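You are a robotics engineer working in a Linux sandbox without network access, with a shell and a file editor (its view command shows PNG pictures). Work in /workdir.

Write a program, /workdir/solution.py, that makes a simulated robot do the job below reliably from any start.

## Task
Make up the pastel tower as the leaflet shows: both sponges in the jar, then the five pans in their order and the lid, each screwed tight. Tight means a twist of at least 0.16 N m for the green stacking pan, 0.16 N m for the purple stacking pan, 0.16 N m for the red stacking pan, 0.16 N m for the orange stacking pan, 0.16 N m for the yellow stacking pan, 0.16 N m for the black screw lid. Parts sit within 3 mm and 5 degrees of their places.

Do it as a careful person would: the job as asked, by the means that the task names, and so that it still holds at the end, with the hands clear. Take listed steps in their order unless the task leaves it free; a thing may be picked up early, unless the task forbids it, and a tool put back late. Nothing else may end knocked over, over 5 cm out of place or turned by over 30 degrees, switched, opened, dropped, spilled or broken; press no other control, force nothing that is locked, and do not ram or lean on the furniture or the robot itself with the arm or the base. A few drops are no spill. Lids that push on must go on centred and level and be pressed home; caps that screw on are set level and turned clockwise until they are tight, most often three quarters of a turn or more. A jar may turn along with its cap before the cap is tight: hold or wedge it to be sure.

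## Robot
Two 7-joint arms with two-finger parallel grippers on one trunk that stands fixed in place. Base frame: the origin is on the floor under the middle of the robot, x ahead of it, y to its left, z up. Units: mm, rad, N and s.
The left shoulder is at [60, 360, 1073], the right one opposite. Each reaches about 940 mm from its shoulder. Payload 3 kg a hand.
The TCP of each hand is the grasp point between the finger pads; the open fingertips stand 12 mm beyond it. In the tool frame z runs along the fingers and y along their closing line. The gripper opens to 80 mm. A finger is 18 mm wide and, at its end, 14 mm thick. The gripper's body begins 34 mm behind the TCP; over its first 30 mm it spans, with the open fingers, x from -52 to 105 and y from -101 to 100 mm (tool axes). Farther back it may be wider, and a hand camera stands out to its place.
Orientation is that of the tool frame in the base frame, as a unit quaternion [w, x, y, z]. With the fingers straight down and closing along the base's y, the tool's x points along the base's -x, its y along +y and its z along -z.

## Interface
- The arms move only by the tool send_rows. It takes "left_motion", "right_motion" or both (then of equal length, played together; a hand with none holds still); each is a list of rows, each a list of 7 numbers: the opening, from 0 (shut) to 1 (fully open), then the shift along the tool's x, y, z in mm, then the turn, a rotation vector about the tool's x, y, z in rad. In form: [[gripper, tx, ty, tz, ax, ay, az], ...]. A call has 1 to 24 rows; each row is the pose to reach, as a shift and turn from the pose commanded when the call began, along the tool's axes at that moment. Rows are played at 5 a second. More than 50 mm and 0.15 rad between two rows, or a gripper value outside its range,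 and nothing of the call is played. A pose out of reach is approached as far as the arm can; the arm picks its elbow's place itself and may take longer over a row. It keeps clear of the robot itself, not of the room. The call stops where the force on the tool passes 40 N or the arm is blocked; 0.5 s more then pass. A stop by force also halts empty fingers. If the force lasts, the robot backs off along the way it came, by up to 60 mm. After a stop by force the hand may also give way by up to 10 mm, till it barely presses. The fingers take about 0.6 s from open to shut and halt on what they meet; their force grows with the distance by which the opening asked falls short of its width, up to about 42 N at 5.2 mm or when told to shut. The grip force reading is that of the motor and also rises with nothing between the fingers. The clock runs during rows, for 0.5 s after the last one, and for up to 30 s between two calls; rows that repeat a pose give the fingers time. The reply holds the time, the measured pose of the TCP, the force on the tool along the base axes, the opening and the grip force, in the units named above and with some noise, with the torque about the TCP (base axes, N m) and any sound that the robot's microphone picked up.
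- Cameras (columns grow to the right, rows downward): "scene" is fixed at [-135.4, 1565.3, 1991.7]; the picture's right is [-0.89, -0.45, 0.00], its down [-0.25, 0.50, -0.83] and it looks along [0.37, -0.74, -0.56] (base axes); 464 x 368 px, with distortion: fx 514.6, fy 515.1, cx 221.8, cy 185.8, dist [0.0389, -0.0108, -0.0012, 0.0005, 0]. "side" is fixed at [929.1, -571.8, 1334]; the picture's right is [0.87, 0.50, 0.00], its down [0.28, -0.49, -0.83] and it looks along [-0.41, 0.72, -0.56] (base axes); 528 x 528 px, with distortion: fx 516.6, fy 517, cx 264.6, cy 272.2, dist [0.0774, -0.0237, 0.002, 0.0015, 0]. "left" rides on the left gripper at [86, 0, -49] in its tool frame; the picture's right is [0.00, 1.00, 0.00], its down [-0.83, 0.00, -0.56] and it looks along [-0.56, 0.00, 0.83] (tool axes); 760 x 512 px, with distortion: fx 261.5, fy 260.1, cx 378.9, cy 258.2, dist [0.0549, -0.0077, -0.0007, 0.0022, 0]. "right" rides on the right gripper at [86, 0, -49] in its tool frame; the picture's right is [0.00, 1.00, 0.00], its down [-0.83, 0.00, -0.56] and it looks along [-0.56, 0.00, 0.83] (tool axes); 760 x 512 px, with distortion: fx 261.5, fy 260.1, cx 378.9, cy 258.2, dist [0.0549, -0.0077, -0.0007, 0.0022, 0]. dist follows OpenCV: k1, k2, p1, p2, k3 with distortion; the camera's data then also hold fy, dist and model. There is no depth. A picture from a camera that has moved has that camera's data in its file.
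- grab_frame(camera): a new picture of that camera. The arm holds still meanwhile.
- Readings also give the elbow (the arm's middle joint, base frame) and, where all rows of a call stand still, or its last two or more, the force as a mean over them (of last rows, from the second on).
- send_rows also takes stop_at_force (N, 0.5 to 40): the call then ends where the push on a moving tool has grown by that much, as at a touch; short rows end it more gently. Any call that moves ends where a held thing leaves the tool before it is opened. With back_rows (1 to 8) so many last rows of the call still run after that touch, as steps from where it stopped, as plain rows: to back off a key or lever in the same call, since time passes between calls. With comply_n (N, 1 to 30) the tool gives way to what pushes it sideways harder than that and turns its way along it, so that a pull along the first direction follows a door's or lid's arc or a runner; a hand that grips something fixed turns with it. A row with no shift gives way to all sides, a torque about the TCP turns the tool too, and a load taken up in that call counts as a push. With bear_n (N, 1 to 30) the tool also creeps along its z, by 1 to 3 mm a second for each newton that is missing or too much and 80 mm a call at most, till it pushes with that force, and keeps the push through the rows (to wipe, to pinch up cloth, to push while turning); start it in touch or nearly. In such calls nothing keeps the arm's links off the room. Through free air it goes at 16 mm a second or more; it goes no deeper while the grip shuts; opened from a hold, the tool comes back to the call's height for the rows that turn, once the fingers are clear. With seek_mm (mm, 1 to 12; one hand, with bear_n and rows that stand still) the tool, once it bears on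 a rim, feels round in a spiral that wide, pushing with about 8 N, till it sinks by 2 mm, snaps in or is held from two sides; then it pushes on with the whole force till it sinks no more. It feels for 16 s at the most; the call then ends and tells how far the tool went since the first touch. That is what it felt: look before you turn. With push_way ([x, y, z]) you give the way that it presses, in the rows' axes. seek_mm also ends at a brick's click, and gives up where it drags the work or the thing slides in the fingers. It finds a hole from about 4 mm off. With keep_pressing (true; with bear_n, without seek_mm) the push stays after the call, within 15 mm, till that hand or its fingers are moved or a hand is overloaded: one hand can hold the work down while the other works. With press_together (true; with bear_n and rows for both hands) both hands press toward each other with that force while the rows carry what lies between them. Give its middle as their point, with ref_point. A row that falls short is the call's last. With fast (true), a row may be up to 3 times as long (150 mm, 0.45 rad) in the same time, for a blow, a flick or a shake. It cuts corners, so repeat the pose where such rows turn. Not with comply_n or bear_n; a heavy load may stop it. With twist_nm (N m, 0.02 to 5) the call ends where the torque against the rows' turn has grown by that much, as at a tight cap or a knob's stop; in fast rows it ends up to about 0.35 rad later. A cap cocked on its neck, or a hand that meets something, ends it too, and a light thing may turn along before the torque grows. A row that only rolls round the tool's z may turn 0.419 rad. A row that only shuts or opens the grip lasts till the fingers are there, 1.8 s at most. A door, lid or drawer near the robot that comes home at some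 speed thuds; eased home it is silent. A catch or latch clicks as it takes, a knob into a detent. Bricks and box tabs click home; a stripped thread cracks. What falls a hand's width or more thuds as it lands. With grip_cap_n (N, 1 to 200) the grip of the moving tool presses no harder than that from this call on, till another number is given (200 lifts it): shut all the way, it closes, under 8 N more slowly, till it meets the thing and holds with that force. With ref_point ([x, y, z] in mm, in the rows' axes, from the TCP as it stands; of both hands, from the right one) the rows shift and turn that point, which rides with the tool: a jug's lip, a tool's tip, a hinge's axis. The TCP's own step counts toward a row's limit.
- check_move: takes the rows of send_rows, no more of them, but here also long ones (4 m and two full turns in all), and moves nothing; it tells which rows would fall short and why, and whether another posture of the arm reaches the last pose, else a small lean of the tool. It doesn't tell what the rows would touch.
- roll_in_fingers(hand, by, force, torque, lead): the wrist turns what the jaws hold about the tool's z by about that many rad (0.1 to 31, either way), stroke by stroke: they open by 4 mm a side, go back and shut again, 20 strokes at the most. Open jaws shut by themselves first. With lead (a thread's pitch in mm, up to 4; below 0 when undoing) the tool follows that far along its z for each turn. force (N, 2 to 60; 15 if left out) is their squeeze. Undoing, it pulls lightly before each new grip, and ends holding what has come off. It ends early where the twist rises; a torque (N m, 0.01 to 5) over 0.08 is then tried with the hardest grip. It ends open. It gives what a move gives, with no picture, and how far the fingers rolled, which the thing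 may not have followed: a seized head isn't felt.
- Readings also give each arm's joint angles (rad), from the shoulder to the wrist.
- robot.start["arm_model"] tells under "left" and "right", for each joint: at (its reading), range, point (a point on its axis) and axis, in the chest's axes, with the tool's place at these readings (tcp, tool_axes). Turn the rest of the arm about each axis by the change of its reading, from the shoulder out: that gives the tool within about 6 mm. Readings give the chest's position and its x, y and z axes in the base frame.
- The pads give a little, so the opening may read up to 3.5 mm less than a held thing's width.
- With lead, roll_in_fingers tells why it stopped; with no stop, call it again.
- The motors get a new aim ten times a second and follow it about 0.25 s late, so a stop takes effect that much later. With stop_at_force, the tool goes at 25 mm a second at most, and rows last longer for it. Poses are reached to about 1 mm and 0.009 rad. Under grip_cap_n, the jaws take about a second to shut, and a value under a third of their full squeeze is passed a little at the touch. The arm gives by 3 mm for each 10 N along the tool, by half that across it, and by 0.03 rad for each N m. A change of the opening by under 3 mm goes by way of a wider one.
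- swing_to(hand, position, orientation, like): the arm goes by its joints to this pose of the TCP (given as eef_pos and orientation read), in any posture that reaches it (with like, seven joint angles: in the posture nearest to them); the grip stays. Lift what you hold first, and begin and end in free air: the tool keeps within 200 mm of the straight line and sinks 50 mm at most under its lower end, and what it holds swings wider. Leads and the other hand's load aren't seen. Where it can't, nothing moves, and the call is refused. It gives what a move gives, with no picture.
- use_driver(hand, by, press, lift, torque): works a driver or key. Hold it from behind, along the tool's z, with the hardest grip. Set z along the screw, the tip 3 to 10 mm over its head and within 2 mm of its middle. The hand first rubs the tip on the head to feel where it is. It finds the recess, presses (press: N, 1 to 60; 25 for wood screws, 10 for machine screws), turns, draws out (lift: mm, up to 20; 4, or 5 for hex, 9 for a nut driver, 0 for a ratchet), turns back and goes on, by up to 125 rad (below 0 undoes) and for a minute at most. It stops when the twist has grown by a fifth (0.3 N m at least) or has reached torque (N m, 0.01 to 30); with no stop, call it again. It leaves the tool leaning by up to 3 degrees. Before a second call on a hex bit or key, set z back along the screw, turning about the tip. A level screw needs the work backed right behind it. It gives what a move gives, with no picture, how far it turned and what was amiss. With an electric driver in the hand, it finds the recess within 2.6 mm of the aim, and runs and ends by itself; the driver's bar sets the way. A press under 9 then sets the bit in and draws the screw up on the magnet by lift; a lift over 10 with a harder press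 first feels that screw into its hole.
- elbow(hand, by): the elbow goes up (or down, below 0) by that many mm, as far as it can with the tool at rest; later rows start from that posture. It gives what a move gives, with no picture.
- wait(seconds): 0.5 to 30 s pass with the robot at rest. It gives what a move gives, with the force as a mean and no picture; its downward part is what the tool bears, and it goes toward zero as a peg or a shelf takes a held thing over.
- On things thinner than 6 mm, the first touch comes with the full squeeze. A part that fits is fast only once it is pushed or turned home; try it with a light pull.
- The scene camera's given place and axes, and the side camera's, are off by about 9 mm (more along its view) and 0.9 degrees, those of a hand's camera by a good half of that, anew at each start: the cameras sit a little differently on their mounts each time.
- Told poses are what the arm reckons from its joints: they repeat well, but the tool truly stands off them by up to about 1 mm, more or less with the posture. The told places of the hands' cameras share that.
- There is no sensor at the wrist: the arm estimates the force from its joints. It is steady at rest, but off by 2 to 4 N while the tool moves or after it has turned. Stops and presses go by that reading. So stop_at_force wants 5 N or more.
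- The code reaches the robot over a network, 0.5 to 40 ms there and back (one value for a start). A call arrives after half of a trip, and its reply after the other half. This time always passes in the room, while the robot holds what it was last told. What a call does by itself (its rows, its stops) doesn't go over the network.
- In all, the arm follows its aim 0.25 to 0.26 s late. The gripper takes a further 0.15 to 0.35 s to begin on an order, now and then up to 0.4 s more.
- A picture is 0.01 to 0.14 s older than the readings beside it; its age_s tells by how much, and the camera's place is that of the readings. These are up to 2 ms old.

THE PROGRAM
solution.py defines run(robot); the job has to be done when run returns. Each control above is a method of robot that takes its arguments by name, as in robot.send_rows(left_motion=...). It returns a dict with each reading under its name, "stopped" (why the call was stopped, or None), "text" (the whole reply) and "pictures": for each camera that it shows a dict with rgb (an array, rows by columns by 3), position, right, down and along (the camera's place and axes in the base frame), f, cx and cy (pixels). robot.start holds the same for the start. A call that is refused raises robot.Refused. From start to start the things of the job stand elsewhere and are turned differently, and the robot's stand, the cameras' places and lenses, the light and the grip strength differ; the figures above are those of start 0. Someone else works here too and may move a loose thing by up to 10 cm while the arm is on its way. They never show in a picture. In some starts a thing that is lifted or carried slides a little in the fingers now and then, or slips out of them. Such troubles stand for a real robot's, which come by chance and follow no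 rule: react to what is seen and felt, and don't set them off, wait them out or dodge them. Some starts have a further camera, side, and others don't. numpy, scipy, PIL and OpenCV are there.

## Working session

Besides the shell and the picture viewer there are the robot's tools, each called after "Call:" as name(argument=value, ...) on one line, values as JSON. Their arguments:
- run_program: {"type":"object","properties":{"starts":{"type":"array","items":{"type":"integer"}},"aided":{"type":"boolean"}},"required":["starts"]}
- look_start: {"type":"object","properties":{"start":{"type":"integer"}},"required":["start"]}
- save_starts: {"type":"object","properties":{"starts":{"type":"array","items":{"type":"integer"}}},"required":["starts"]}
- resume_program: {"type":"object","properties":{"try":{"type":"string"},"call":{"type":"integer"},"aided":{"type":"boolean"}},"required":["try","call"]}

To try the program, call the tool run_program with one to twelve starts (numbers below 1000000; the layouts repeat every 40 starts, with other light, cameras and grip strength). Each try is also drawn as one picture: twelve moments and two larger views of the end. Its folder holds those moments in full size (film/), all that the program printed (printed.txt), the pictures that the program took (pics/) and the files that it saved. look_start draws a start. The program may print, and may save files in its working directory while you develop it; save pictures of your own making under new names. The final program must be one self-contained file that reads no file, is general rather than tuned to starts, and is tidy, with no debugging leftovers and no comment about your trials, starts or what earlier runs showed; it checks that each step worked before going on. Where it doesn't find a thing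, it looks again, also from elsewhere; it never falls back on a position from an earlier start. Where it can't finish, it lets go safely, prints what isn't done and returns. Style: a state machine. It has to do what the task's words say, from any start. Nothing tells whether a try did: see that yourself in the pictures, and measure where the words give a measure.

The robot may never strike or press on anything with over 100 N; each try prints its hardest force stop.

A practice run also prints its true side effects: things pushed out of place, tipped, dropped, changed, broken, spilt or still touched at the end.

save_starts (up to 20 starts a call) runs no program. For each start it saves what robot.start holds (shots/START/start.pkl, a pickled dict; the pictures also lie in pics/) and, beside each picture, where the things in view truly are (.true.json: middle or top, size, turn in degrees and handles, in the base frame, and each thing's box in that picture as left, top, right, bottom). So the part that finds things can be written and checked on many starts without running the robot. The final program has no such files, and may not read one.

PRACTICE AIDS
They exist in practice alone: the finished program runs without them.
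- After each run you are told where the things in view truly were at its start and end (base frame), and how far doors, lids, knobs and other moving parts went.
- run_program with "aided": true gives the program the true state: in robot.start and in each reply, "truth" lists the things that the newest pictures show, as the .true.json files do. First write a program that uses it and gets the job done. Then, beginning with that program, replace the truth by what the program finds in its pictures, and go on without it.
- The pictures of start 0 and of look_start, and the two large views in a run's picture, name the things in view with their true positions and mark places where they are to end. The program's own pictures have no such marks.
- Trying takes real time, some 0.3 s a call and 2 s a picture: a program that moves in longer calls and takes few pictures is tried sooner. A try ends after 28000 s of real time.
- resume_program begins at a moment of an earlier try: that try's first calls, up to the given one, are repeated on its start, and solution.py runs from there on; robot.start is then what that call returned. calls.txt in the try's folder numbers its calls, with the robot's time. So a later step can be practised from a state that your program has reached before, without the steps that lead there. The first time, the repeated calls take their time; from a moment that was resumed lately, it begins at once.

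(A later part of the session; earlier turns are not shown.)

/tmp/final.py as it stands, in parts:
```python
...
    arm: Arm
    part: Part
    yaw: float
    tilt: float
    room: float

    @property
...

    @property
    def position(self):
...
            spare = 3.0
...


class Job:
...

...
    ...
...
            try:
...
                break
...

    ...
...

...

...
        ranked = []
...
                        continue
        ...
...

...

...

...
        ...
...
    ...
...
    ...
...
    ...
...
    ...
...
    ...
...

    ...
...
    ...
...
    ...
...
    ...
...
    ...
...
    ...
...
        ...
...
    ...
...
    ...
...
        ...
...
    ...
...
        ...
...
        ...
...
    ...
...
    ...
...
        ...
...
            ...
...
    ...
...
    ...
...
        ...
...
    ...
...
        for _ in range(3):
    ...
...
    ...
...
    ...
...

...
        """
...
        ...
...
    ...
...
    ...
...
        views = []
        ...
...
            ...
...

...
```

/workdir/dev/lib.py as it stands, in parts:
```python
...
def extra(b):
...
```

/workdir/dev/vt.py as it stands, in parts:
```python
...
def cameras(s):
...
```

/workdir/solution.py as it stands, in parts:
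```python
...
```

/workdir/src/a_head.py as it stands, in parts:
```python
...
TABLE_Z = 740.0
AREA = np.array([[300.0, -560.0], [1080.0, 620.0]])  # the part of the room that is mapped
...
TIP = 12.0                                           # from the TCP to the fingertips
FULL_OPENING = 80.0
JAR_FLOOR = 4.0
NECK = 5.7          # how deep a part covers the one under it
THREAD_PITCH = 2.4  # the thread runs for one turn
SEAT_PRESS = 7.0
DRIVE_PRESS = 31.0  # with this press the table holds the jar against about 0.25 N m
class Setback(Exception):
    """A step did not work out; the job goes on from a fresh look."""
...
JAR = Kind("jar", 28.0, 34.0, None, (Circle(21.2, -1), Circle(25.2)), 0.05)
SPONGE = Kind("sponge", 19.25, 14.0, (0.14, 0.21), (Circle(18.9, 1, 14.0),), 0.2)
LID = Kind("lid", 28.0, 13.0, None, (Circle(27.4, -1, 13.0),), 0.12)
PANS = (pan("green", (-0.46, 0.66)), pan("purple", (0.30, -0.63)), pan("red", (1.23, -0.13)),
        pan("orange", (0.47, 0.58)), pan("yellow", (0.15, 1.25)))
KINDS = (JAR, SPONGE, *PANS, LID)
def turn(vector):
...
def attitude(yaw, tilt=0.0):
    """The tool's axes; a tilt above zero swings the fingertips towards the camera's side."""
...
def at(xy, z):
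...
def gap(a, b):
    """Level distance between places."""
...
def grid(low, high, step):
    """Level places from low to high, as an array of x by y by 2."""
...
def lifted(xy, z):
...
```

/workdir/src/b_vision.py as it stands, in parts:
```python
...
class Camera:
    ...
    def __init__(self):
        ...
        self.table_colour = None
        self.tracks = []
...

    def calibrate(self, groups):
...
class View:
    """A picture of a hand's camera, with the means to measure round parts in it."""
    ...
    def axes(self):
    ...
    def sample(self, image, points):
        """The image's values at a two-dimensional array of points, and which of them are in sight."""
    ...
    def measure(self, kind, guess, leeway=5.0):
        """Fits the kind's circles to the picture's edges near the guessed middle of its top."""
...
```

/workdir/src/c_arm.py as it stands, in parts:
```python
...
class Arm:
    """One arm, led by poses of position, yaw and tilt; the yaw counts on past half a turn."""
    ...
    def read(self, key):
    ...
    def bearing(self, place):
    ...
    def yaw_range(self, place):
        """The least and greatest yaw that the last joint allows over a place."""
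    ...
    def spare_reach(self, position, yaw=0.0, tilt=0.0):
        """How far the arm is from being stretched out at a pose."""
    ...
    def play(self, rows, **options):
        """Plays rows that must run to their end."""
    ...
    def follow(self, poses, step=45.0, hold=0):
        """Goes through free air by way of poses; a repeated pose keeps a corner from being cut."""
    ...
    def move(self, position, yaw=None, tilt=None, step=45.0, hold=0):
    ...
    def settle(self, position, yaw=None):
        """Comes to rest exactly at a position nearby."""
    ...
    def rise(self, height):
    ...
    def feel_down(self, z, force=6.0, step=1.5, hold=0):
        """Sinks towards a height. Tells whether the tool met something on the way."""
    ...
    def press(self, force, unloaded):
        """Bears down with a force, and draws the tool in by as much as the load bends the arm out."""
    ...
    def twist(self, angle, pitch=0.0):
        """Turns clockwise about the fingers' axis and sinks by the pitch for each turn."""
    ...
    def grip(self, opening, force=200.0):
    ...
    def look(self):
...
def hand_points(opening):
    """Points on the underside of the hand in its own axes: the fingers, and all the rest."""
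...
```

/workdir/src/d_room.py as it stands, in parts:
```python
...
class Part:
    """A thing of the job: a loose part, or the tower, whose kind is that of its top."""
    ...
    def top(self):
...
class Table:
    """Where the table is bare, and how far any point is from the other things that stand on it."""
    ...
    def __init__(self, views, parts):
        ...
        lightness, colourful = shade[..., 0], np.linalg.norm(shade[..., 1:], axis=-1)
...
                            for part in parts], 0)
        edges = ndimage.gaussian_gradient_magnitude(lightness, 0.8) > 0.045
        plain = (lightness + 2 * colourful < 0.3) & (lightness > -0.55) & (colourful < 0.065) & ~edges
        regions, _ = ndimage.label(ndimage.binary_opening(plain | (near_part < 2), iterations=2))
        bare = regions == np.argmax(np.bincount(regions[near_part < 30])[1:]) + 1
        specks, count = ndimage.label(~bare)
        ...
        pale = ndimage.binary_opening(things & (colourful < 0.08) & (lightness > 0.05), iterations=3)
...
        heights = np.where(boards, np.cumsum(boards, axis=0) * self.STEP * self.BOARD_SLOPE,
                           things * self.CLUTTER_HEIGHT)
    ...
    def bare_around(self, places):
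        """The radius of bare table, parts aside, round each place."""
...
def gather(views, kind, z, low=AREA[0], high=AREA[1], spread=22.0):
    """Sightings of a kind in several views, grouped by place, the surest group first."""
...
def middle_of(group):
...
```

View /workdir/v/a.png

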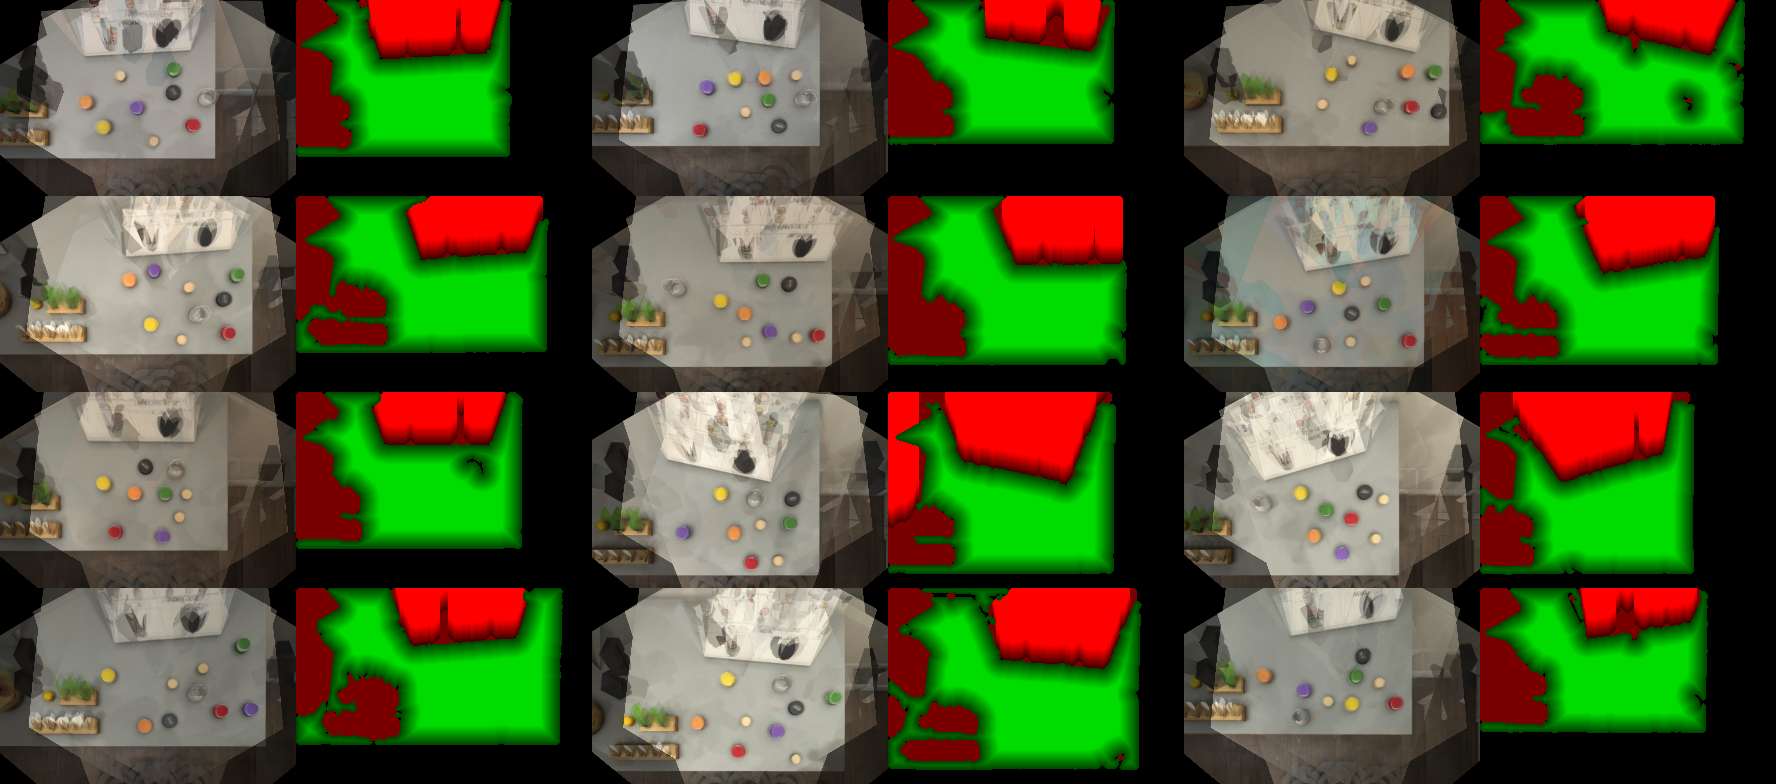

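```bash
cd /workdir; python - <<'E'
s=open('src/d_room.py').read()
s=s.replace("near_part = np.min([gap(places, part.place) - part.kind.radius for part in parts], 0)",
"near_part = np.min([gap(places, part.place) - part.kind.radius - 0.7 * part.kind.height\n                            for part in parts], 0)")
s=s.replace("plain | (near_part < 14)","plain | (near_part < 2)").replace("regions[near_part < 40]","regions[near_part < 30]")
a=s.index("        patches, _ = ndimage.label(pale)"); b=s.index("        heights = np.where(boards")
s=s[:a]+'''        boards = np.zeros(pale.shape, np.uint8)
        for outline in cv2.findContours(np.uint8(pale), cv2.RETR_EXTERNAL, cv2.CHAIN_APPROX_SIMPLE)[0]:
            if cv2.contourArea(outline) > 400:
                cv2.fillConvexPoly(boards, cv2.convexHull(outline), 1)
        boards = np.maximum.accumulate(ndimage.binary_dilation(boards, iterations=6), axis=0) & things
'''+s[b:]
open('src/d_room.py','w').write(s)
E
cat > src/e_job.py <<'E'
# ---------------------------------------------------------------- the job

@dataclass
class Grasp:
    """A way to take a part, and the room that the hand has there."""
    arm: Arm
    part: Part
    yaw: float
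    tilt: float
    room: float

    @property
    def opening(self):
        return 2 * self.part.kind.radius + 14

    @property
    def position(self):
        """The TCP's place, with the lowest corner of the fingertips a little above the part's foot."""
        spare = {SPONGE: 7.0, JAR: 10.0}.get(self.part.kind, 3.0)
        if self.tilt:
            spare = 3.0
        corner = TIP * np.cos(self.tilt) + 9 * abs(np.sin(self.tilt))
        return at(self.part.place, self.part.foot_z + spare + corner)


class Job:
    """The state machine. Each state does one step, checks it and names the next state."""

    ORDER = (SPONGE, SPONGE, *PANS, LID)
    # Poses for looking over the table, for the left hand: x, y, z, yaw, tilt and opening.
    LOOKOUTS = ((520, 240, 1090, 0.0, 0.35, 0), (640, 200, 1090, 0.5, 0.5, 80),
                (540, 20, 1060, -0.5, 0.3, 80), (500, 330, 1040, -0.2, 0.25, 80))
    PARTS_AREA = (np.array([330.0, -520.0]), np.array([980.0, 520.0]))
    MAX_STATES = 260
    MAX_SETBACKS = 22

    def __init__(self, robot):
        self.arms = [Arm(robot, name) for name in ("left", "right")]
        self.arm = None         # the arm at work; the other one is parked
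        self.table = None
        self.tower = None
        self.loose = []
        self.done = 0           # how many parts of ORDER are in place, and tight if they screw on
        self.to_tighten = False
        self.tower_sited = False
        self.grasp = None
        self.in_hand = None     # the top of the held part in the tool's axes, as the camera saw it
        self.squeeze = 200.0

    def run(self):
        state, setbacks = self.survey, 0
        for _ in range(self.MAX_STATES):
            try:
                state = state()
            except Setback as setback:
                print(f"Setback in {state.__name__}: {setback}")
                setbacks += 1
                state = self.recover if setbacks < self.MAX_SETBACKS else None
            if state is None:
                break
        self.finish()

    # -------- planning

    @property
    def wanted(self):
        return self.ORDER[self.done]

    def room_at(self, points, but=(), berth=0.0):
        """The least distance of each set of points from the things on the table."""
        distance = self.table.distance(points)
        for part in (part for part in [self.tower, *self.loose] if part not in but):
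            distance = np.minimum(distance, part.distance(points, berth * (part is self.tower)))
        return distance.min(-1)

    def hand_room(self, positions, yaw, tilt, opening, but=(), berth=0.0, load=None):
        """The room round the hand, and round what it carries, at each of some positions."""
        fingers, body = (points @ attitude(yaw, tilt).T for points in hand_points(opening))
        points = np.concatenate([fingers, body] if load is None else [fingers, body, load])
        positions = np.asarray(positions)
        return np.minimum(self.room_at(positions[..., None, :] + points, but, berth),
                          positions[..., 2] + body[:, 2].min() - TABLE_Z)

    def plan_grasp(self, part, but=()):
        """The grasp with room enough that is the most upright and the handiest for screwing."""
        ranked = []
        for arm in self.arms:
            least, most = arm.yaw_range(part.place)
            handy = max(self.seat_yaws(arm)[0], 0.0) if part.kind in (*PANS, LID) else 0.0
            for yaw in np.arange(least, most, 0.15):
                for tilt in (0.0, -0.2, 0.2, 0.4, 0.52, 0.62):
                    grasp = Grasp(arm, part, yaw, tilt, 0.0)
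                    spare = arm.spare_reach(grasp.position, yaw, tilt)
                    if spare < 5 or arm.side * part.place[1] < -220:
                        continue
                    grasp.room = self.hand_room(grasp.position, yaw, tilt, grasp.opening, (part, *but))
                    ranked.append((min(grasp.room, 14) + 0.1 * min(spare, 30) - 0.6 * abs(yaw - handy)
                                   - (13 + 10 * abs(tilt) if tilt else 0)
                                   + 0.01 * min(arm.side * part.place[1], 0), grasp))
        if not ranked:
            raise Setback(f"the {part.kind.name} is out of reach")
        return max(ranked, key=lambda pair: pair[0])[1]

    def seat_yaws(self, arm):
        """The yaws over the tower from which the wrist can screw on by half a turn."""
        least, most = arm.yaw_range(self.tower.place)
        return least + 3.2, most

    def site_fitness(self, places):
        """By how much each place is fit for the tower: both hands can turn freely over it."""
        angles = np.linspace(0, 2 * np.pi, 16, endpoint=False)
        circle = np.column_stack([np.cos(angles), np.sin(angles), 0 * angles])
        foot = lifted(places, TABLE_Z)[..., None, :]
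        return np.min([self.table.distance(foot + 115 * circle + [0, 0, 78]).min(-1),
                       self.table.bare_around(places) - 50,
                       *[arm.spare_reach(lifted(places, TABLE_Z + 45)) - 15 for arm in self.arms],
                       190 - np.abs(places[..., 1]),
                       *[gap(places, part.place) - part.kind.radius - 40 for part in self.loose]], 0)

    def plan_site(self):
        """The fit place that is farthest from the parts that are taken once the tower is tall."""
        places = np.vstack([self.tower.place, grid(*AREA, 10.0).reshape(-1, 2)])
        late = [gap(places, part.place) for part in self.loose if part.kind is not SPONGE]
        apart = np.min([np.full(len(places), 150.0), *late], 0)
        fitness = self.site_fitness(places)
        merit = apart + 5 * np.minimum(fitness - 8, 0) + np.minimum(fitness, 25)
        merit += 0.1 * np.minimum(self.table.bare_around(places), 130) - 0.03 * gap(places, places[0])
        merit[0] += 12
        return places[np.argmax(merit)]

    def plan_spot(self, part):
        """Where to put the held part down so that it can be taken with an upright hand."""
        arm, grasp = self.arm, self.grasp
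        places = grid(*AREA, 15.0).reshape(-1, 2)
        places = places[(self.table.bare_around(places) > 50) & (arm.side * places[:, 1] > -120)
                        & (arm.spare_reach(lifted(places, TABLE_Z + 15)) > 25)]
        positions = lifted(places, grasp.position[2] - part.foot_z + TABLE_Z)
        room = self.hand_room(positions, arm.yaw, arm.tilt, grasp.opening, (part,))
        apart = np.min([gap(places, other.place) - (60 if other is self.tower else 0)
                        for other in [self.tower, *self.loose] if other is not part], 0)
        merit = 3 * np.minimum(room, 12) + np.minimum(apart, 95) - 0.05 * gap(places, arm.position)
        merit += 0.5 * np.minimum(self.table.bare_around(places), 90)
        merit -= 100 * (arm.spare_reach(positions, arm.yaw, arm.tilt) < 10)
        return places[np.argmax(merit)]

    # -------- moving about

    def use(self, arm):
        """Parks the other arm, if it is out, and takes this one."""
        if self.arm not in (None, arm):
            self.park(self.arm)
        self.arm = arm

    def park(self, arm):
        up = at(arm.position, max(arm.position[2], TABLE_Z + 190))
        arm.follow([(up, arm.yaw, arm.tilt), (np.array([390.0, 450.0 * arm.side, 1030.0]), 0.0, 0.0)])

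    def go_over(self, position, yaw, tilt=0.0, opening=FULL_OPENING):
        """Takes the empty hand to a pose, over all that stands on the table."""
        arm = self.arm
        if gap(arm.position, position) < 12 and abs(yaw - arm.yaw) + abs(tilt - arm.tilt) < 0.2:
            arm.opening = opening
            return arm.move(position, yaw, tilt, hold=2)
        high = max(self.tower.top[2] + 32, TABLE_Z + 95) + 25 * abs(max(tilt, arm.tilt, key=abs))
        if arm.position[2] < high - 3:
            arm.move(at(arm.position, high))
        arm.opening = opening
        above = (at(position, max(high, position[2])), yaw, tilt)
        arm.follow([above] if position[2] >= high else [above, above, (position, yaw, tilt)], hold=2)

    def carry(self, position, yaw):
        """Carries the held part to a position, no higher than the things on the way call for."""
        arm, part = self.arm, self.grasp.part
        start, start_yaw = arm.position, arm.yaw
        angles = np.linspace(0, 2 * np.pi, 12, endpoint=False)
        underside = lifted(part.kind.radius * np.column_stack([np.cos(angles), np.sin(angles)]),
                           (TABLE_Z if part is self.tower else part.foot_z) - self.grasp.position[2])
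        heights = np.arange(max(start[2], TABLE_Z - underside[0, 2] + 10), TABLE_Z + 230, 6.0)
        shares = np.linspace(0, 1, 2 + int(max(gap(start, position) / 20, abs(yaw - start_yaw) / 0.2)))
        way = [(start + share * (position - start), start_yaw + share * (yaw - start_yaw))
               for share in shares]
        needed = []
        for place, turned in way:
            room = self.hand_room([at(place, z) for z in heights], turned, arm.tilt, arm.width,
                                  (part,), 15.0, underside)
            needed.append(heights[np.argmax(room >= min(9.0, room.max() - 1))])
        cruise = np.maximum.accumulate(np.append(needed[1:], needed[-1]).clip(needed[0]))
        poses = [(at(place, z), turned, arm.tilt) for (place, turned), z in zip(way, cruise)]
        last = [(position, yaw, arm.tilt)]
        arm.follow(poses[:1] * 2 + poses[1:] + poses[-1:] * int(position[2] < cruise[-1]) + last,
                   step=30.0, hold=2)
        self.check_hold()

    def check_hold(self):
        if abs(self.arm.width - 2 * self.grasp.part.kind.radius + 1) > 5:
            raise Setback(f"the {self.grasp.part.kind.name} is not in the hand")

    def let_go(self, height=45.0):
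        self.arm.grip(min(self.arm.width + 12, FULL_OPENING), self.squeeze)
        self.grasp = None
        self.arm.rise(height)

    def put_down(self, place):
        """Sets the held part, or the tower, on the table."""
        arm, part = self.arm, self.grasp.part
        drop = 0.0 if part is self.tower else part.foot_z - TABLE_Z
        z = self.grasp.position[2] - drop
        least, most = arm.yaw_range(place)
        self.carry(at(place, z + 9), np.clip(arm.yaw, least, most))
        arm.feel_down(z - 2.5)
        part.place, part.foot_z = arm.position[:2], part.foot_z - drop
        self.let_go()

    # -------- looking about

    def lookouts(self, arm):
        """Pictures of the table from above."""
        self.use(arm)
        if arm.position[2] < TABLE_Z + 190:
            arm.move(at(arm.position, TABLE_Z + 190))
        views = []
        for x, y, z, yaw, tilt, arm.opening in self.LOOKOUTS:
            arm.move(np.array([x, arm.side * y, z], float), arm.side * yaw, tilt, hold=3)
            views.append(arm.look())
        return views

    def groups_of(self, views, kind, spread=22.0):
        """The sightings of each loose part of a kind."""
        count = 1 if kind is JAR else self.ORDER[self.done + self.to_tighten:].count(kind)
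        groups = gather(views, kind, TABLE_Z + kind.height, *self.PARTS_AREA, spread) if count else []
        if self.done:
            groups = [group for group in groups if gap(middle_of(group), self.tower.place) > 35]
        if self.table:
            groups = [group for group in groups if self.table.bare_around(middle_of(group)[None])[0] > 4]
        return groups[:count]

    def find_near(self, view, part, reach=125.0):
        """The part's sighting at its known place, or else the best one within reach of it."""
        sighting = view.measure(part.kind, part.top, 7.0)
        if sighting.support > 0.65:
            return sighting
        others = [other for other in [self.tower, *self.loose] if other is not part]
        found = view.search(part.kind, part.place - reach, part.place + reach, part.top[2])
        return next((s for s in found if all(gap(s.top, other.place) > 30 for other in others)), None)

    def refresh(self, view):
        """Takes the places of the neighbouring parts from a near view."""
        for part in self.loose:
            if np.linalg.norm(part.top - view.eye) < 260:
                sighting = view.measure(part.kind, part.top, 7.0)
                if sighting.support > 0.8:
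                    part.place = sighting.top[:2]

    # -------- states

    def survey(self):
        """Finds the parts, the table and the rough mounts of the cameras."""
        for arm in self.arms:
            self.park(arm)
        self.arm, views = None, []
        for arm in self.arms:
            own = self.lookouts(arm)
            samples = [view.sample(view.rgb, lifted(grid([560, -220], [800, 220], 8.0), TABLE_Z))
                       for view in own]
            arm.camera.table_colour = np.median(np.vstack([rgb[seen] for rgb, seen in samples]), 0)
            arm.camera.calibrate([group for kind in KINDS for group in self.groups_of(own, kind, 40.0)])
            views += own
        parts = [Part(kind, middle_of(group)) for kind in KINDS for group in self.groups_of(views, kind)]
        if not parts or parts[0].kind is not JAR:
            raise Setback("the jar is not to be seen")
        self.tower, self.loose, self.table = parts[0], parts[1:], Table(views, parts)
        return self.calibrate

    def calibrate(self):
        """Looks at a pan from close by and from three sides, to learn each camera's mount exactly."""
        for arm in (arm for arm in self.arms[::-1] if not arm.camera.exact):
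            self.use(arm)
            target = max([part for part in self.loose if part.kind in PANS] or [self.tower],
                         key=lambda part: min(self.table.bare_around(part.place[None])[0], 130)
                         + 2 * min(arm.spare_reach(part.top) - 30, 0)
                         + min(arm.side * part.place[1] + 60, 0))
            place = target.place + np.clip(arm.shoulder[:2] - target.place, -1, 1) * max(
                15 - arm.spare_reach(target.top), 0)
            views = []
            for swing, height in ((-1.5, 62), (0.0, 100), (1.5, 62)):
                self.go_over(at(place, target.top[2] + height), arm.bearing(place) + swing)
                views.append(arm.look())
            groups = []
            for part in [self.tower, *self.loose]:
                groups += gather([view for view in views if np.linalg.norm(part.top - view.eye) < 330],
                                 part.kind, part.top[2], part.place - 110, part.place + 110, 15.0)[:1]
            groups = [[s for s in group if s.support > 0.85] for group in groups]
            if not any(len(group) == 3 for group in groups) and not arm.camera.retried:
                arm.camera.retried = True
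                return self.search
            arm.camera.calibrate(groups)
            arm.camera.exact = True
        return self.choose

    def choose(self):
        """Decides what is to be taken next, and how."""
        if self.done == len(self.ORDER):
            return None
        if self.to_tighten:
            return self.tighten
        if not self.tower_sited or self.site_fitness(self.tower.place[None])[0] < -12:
            self.tower_sited = True
            if gap(self.plan_site(), self.tower.place) > 1:
                self.tower_sited, self.grasp = False, self.plan_grasp(self.tower)
                return self.pick
        grasps = [self.plan_grasp(part) for part in self.loose if part.kind is self.wanted]
        if not grasps:
            raise Setback(f"the {self.wanted.name} is not to be seen")
        self.grasp = max(grasps, key=lambda grasp: grasp.room - 10 * abs(grasp.tilt))
        if self.grasp.room < 4 and self.plan_grasp(self.grasp.part, (self.tower,)).room > self.grasp.room + 1:
            if gap(self.plan_site(), self.tower.place) > 1:
                self.grasp = self.plan_grasp(self.tower)
        return self.pick

    def pick(self):
        """Looks at the part from just above, takes it and notes how it sits in the fingers."""
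        grasp, part = self.grasp, self.grasp.part
        self.use(grasp.arm)
        arm, planned_place = self.arm, part.place
        self.go_over(grasp.position + [0, 0, 48], grasp.yaw, grasp.tilt)
        view = arm.look()
        sighting = self.find_near(view, part)
        if sighting is None:
            raise Setback(f"the {part.kind.name} is not where it was")
        self.refresh(view)
        part.place = sighting.top[:2]
        if gap(part.place, planned_place) > 7:
            return self.choose
        arm.opening = grasp.opening
        arm.settle(at(part.place, part.top[2] + TIP + 8), grasp.yaw)
        if arm.feel_down(grasp.position[2], force=9.0, step=4.0, hold=2):
            raise Setback(f"the fingers met something beside the {part.kind.name}")
        self.squeeze = 10.0 if part.kind is SPONGE else 200.0
        arm.grip(0.0, self.squeeze)
        self.check_hold()
        if part is self.tower:
            return self.move_tower
        if grasp.tilt:
            return self.put_aside
        self.grasp_z = arm.position[2] - part.foot_z
        self.offset = arm.axes[:, 0] @ (part.top - arm.position)
        self.in_hand = self.held_top(arm.look(), arm.axes.T @ (part.top - arm.position) * [1, 0, 1])
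        return self.bring

    def held_top(self, view, expected):
        """Where the held part's top seems to be in the tool's axes; None if it is not seen there."""
        arm = self.arm
        sighting = view.measure(self.grasp.part.kind, arm.position + arm.axes @ expected, 4.0)
        if sighting.support < 0.45:
            return None
        return arm.axes.T @ (sighting.top - arm.position), sighting.swell

    def move_tower(self):
        self.put_down(self.plan_site())
        self.tower_sited = True
        return self.choose

    def put_aside(self):
        self.put_down(self.plan_spot(self.grasp.part))
        return self.choose

    def bring(self):
        """Carries the part over the tower and lines it up with the tower's top."""
        arm, tower = self.arm, self.tower
        kind = self.grasp.part.kind
        yaw = np.clip(arm.yaw, *(arm.yaw_range(tower.place) if kind is SPONGE else self.seat_yaws(arm)))
        self.carry(at(tower.place, tower.top[2] + self.grasp_z + 52), yaw)
        view = arm.look()
        sighting = self.find_near(view, tower)
        if sighting is None:
            raise Setback("the tower is not where it was")
        moved, tower.place = gap(sighting.top, tower.place), sighting.top[:2]
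        if self.in_hand:
            now = self.held_top(view, self.in_hand[0])
            if now is None or gap(now[0], self.in_hand[0]) > 1.0 or abs(now[1] - self.in_hand[1]) > 0.5:
                print(f"The {kind.name} has slid in the fingers; it is taken afresh.")
                return self.put_aside
        if moved > 8:
            return self.bring if self.site_fitness(tower.place[None])[0] >= -12 else self.put_aside
        arm.settle(at(tower.place, tower.top[2] + self.grasp_z + 4) - self.offset * arm.axes[:, 0], yaw)
        return self.drop_sponge if kind is SPONGE else self.seat

    def drop_sponge(self):
        """Lowers the sponge into the jar's mouth and lets it go there."""
        if self.arm.feel_down(self.tower.top[2] + TIP + 2, hold=1):
            raise Setback("the sponge met the jar's rim")
        self.loose.remove(self.grasp.part)
        self.let_go()
        return self.count_sponges

    def count_sponges(self):
        """Feels with shut fingers how high the jar is filled."""
        arm = self.arm
        self.centre_on_tower(arm.yaw, 0.0)
        arm.settle(self.tower.top + [0, 0, TIP + 10])
        expected = TABLE_Z + JAR_FLOOR + (self.done + 1) * SPONGE.height + TIP
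        touched = arm.feel_down(expected - 5)
        excess = arm.position[2] - expected
        arm.move(self.tower.top + [0, 0, 60], step=20.0)
        if not touched or abs(excess) > 3:
            raise Setback("the sponge does not lie flat in the jar")
        self.done += 1
        return self.choose

    def centre_on_tower(self, yaw, opening):
        """Finds the tower's top exactly from above it, with the empty hand."""
        for _ in range(3):
            self.go_over(self.tower.top + [0, 0, 56], yaw, opening=opening)
            sighting = self.find_near(self.arm.look(), self.tower)
            if sighting is None:
                break
            moved, self.tower.place = gap(sighting.top, self.tower.place), sighting.top[:2]
            if moved < 12:
                return
        raise Setback("the tower is not where it was")

    def seat(self):
        """Sets the part on the neck and checks by its height that it does not ride on the rim."""
        arm = self.arm
        expected = self.tower.top[2] - NECK + THREAD_PITCH + self.grasp_z
        self.unloaded = arm.push
        touched = arm.feel_down(expected - 4)
        excess = arm.position[2] - expected
        if not touched or abs(excess) > 2.0:
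            arm.rise(15)
            return self.bring
        return self.screw

    def screw(self):
        """Runs the part down its thread as far as the wrist turns."""
        arm, part = self.arm, self.grasp.part
        arm.press(SEAT_PRESS, self.unloaded)
        start = arm.position
        self.turned = arm.yaw - arm.yaw_range(part.place if False else self.tower.place)[0]
        arm.twist(self.turned, THREAD_PITCH)
        self.loose.remove(part)
        self.tower = Part(part.kind, arm.position[:2], self.tower.top[2] - NECK)
        self.to_tighten = True
        self.let_go()
        return self.tighten

    def tighten(self):
        """Presses on the top with the fingertips and turns on until the whole tower turns along.

        The press makes the table hold the jar, so the twist that then passes through each joint
        is the table's holding torque.
        """
        arm, tower = self.arm, self.tower
        least, most = arm.yaw_range(tower.place)
        stroke = min(2 * np.pi - self.turned + 1.8, most - least - 0.1)
        self.centre_on_tower(least + stroke, 40.0)
        arm.settle(tower.top + [0, 0, TIP + 6])
        unloaded = arm.push
        if not arm.feel_down(tower.top[2] + TIP - 5):
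            raise Setback("the fingertips did not meet the tower")
        for _ in range(4):
            arm.press(DRIVE_PRESS, unloaded)
            arm.twist(stroke / 4)
        arm.play([[0, 0, -5.0 * k, 0, 0, 0] for k in range(1, 7)])
        tower.place = arm.position[:2]
        self.centre_on_tower(arm.yaw, 40.0)
        self.done, self.to_tighten = self.done + 1, False
        return self.choose

    def recover(self):
        """Frees the hand, and then looks for everything again."""
        arm = self.arm
        if arm is None or self.table is None:
            return self.survey
        arm.play([[0] * 6] * 2)
        if self.grasp and self.grasp.arm is arm and arm.opening == 0 and arm.width > 30:
            part = self.grasp.part
            arm.rise(10)
            self.put_down(self.plan_site() if part is self.tower else self.plan_spot(part))
        else:
            arm.rise(30)
        self.grasp = None
        return self.search

    def search(self):
        """Looks over the table, with one hand and if need be with the other, for all that is left."""
        views = []
        for arm in sorted(self.arms, key=lambda arm: arm is not self.arm):
            views += self.lookouts(arm)
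            towers = gather(views, self.tower.kind, self.tower.top[2], *self.PARTS_AREA)
            if towers:
                self.tower.place = middle_of(towers[0])
            self.loose = [Part(kind, middle_of(group))
                          for kind in KINDS[1:] for group in self.groups_of(views, kind)]
            if towers and len(self.loose) == len(self.ORDER) - self.done - self.to_tighten:
                break
        if not towers:
            raise Setback("the tower is not to be seen")
        return self.calibrate

    def finish(self):
        """Leaves the hands empty and clear, and says what is left undone."""
        if self.arm:
            try:
                if self.arm.opening == 0 and self.arm.width > 30:
                    self.recover()
                self.park(self.arm)
            except Setback as setback:
                print(f"The hand could not be parked: {setback}")
        left = [kind.name for kind in self.ORDER[self.done:]]
        print(f"Not done: {', '.join(left)}." if left else "The tower is made up.")


def run(robot):
    Job(robot).run()
E
sed -i 's/part.place if False else self.tower.place/self.tower.place/' src/e_job.py
python - <<'E'
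s=open('/workdir/src/b_vision.py').read()
s=s.replace("        self.tracks = []\n","        self.tracks = []\n        self.exact = False\n        self.retried = False\n")
open('/workdir/src/b_vision.py','w').write(s)
E
cat > dev/harness.py <<'E'


# ======== development harness (never part of the final file)
import time as _time, pickle as _pickle, functools as _ft
np.set_printoptions(precision=1, suppress=True, linewidth=220)
_T0=_time.time(); _N=[0]; _LAST={}; _JOB=[None]; _STATE=['']; _TRUTH={}
_KN={'sponge jar':'jar','round tinting sponge':'sponge','black screw lid':'lid',**{k.name.split()[0]+' stacking pan':k.name for k in PANS}}
_LOG=open('log.txt','w')
def _log(*a): print(*a,file=_LOG,flush=True)
class _Budget(BaseException): pass
class _Proxy:
    def __init__(s,r): s._r=r; s.start=r.start; s.Refused=r.Refused
    def __getattr__(s,n):
        f=getattr(s._r,n)
        def g(**k):
            _N[0]+=1
            if _N[0]>1300 or _time.time()-_T0>2700: raise _Budget()
            rep=f(**k); _LAST.update(rep)
            h='left' if 'left_motion' in k or k.get('hand')=='left' else 'right'
            if n=='grab_frame':
                T=[(_KN[t['name']],t) for t in rep.get('truth') or [] if t['name'] in _KN]
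                _TRUTH['now']=T
                if _SAVE: _pickle.dump(dict(pic=rep['pictures'][k['camera']],truth=rep.get('truth'),read={a:b for a,b in _LAST.items() if a not in('pictures','truth','text')},mount={a.name:a.camera.mount for a in _JOB[0].arms},colour={a.name:a.camera.table_colour for a in _JOB[0].arms}),open(f'{_N[0]:04d}_{_STATE[0]}.pkl','wb'))
                p=np.array(_LAST[k['camera']+'_eef_pos'])
                _log(f'  {_N[0]} look',' | '.join(f"{a[:3]} {t['centre']} y{t['yaw']:.0f} t{t['tilt']}" for a,t in T if gap(t['centre'],p)<40))
            elif h+'_eef_pos' in rep:
                R=Rotation.from_quat(np.roll(rep[h+'_orientation'],-1)).as_matrix()
                x=[l for l in rep['text'].split('\n') if not l.startswith(('left_','right_','chest','time_s','right joints','left joints','stopped in','stops so far'))]
                _log(f"  {_N[0]} {h[0]} t{rep['time_s']:.1f} n{len(k.get(h+'_motion',[]))} {np.array(rep[h+'_eef_pos'])} y{np.degrees(np.arctan2(-R[0,1],R[1,1])):.0f} F{np.array(rep.get(h+'_mean force',rep[h+'_ft_force']))} Tz{rep[h+'_ft_torque'][2]} w{rep[h+'_gripper_width']} g{rep[h+'_grasp_force']}",(rep['stopped'] or '')[:130],str(x)[:200] if x else '')
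            return rep
        return g
def _wrap(name):
    f=getattr(Job,name)
    @_ft.wraps(f)
    def g(self,*a,**k):
        _STATE[0]=name; gr=self.grasp
        _log(f'== {name} done={self.done} rt={_time.time()-_T0:.0f}', f'{gr.arm.name} {gr.part.kind.name} {gr.part.place} yaw{np.degrees(gr.yaw):.0f} tilt{gr.tilt} room{gr.room:.1f}' if gr and name=='pick' else '')
        try: return f(self,*a,**k)
        except Setback as e: _log('!! SETBACK',e); raise
    setattr(Job,name,g)
for _n in _STATES:
    if hasattr(Job,_n): _wrap(_n)
_m=View.measure
def _measure(self,kind,guess,leeway=5.0):
    s=_m(self,kind,guess,leeway)
    if leeway!=6.0 and _JOB[0].arm and gap(guess,_JOB[0].arm.position)<30: _log(f'     fit {kind.name} {s.top[0]:.2f} {s.top[1]:.2f} {s.top[2]:.1f} swell {s.swell:.2f} sup {s.support:.2f}')
    return s
View.measure=_measure
def run(robot):
    job=Job(_Proxy(robot)); _JOB[0]=job
    _pre(job)
    try: job.run()
    except _Budget: print('BUDGET')
    print('calls',_N[0],'real',round(_time.time()-_T0))
E
cat > build.sh <<'E'
#!/bin/bash
# ./build.sh final | dev [extra.py]
cd /workdir
cat src/a_head.py src/b_vision.py src/c_arm.py src/d_room.py src/e_job.py > /tmp/final.py
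if [ "$1" = final ]; then cp /tmp/final.py solution.py; else
{ cat /tmp/final.py; echo "_SAVE=${SAVE:-False}"; echo "_STATES='survey calibrate choose pick move_tower put_aside bring drop_sponge count_sponges seat screw tighten recover search turn_over inspect finish'.split()"; echo "def _pre(job): pass"; cat dev/harness.py; [ -n "$2" ] && cat $2; } > solution.py; fi
python -m py_compile solution.py && wc -l solution.py
E
chmod +x build.sh; SAVE=True ./build.sh dev
```

```text
1129 solution.py
```

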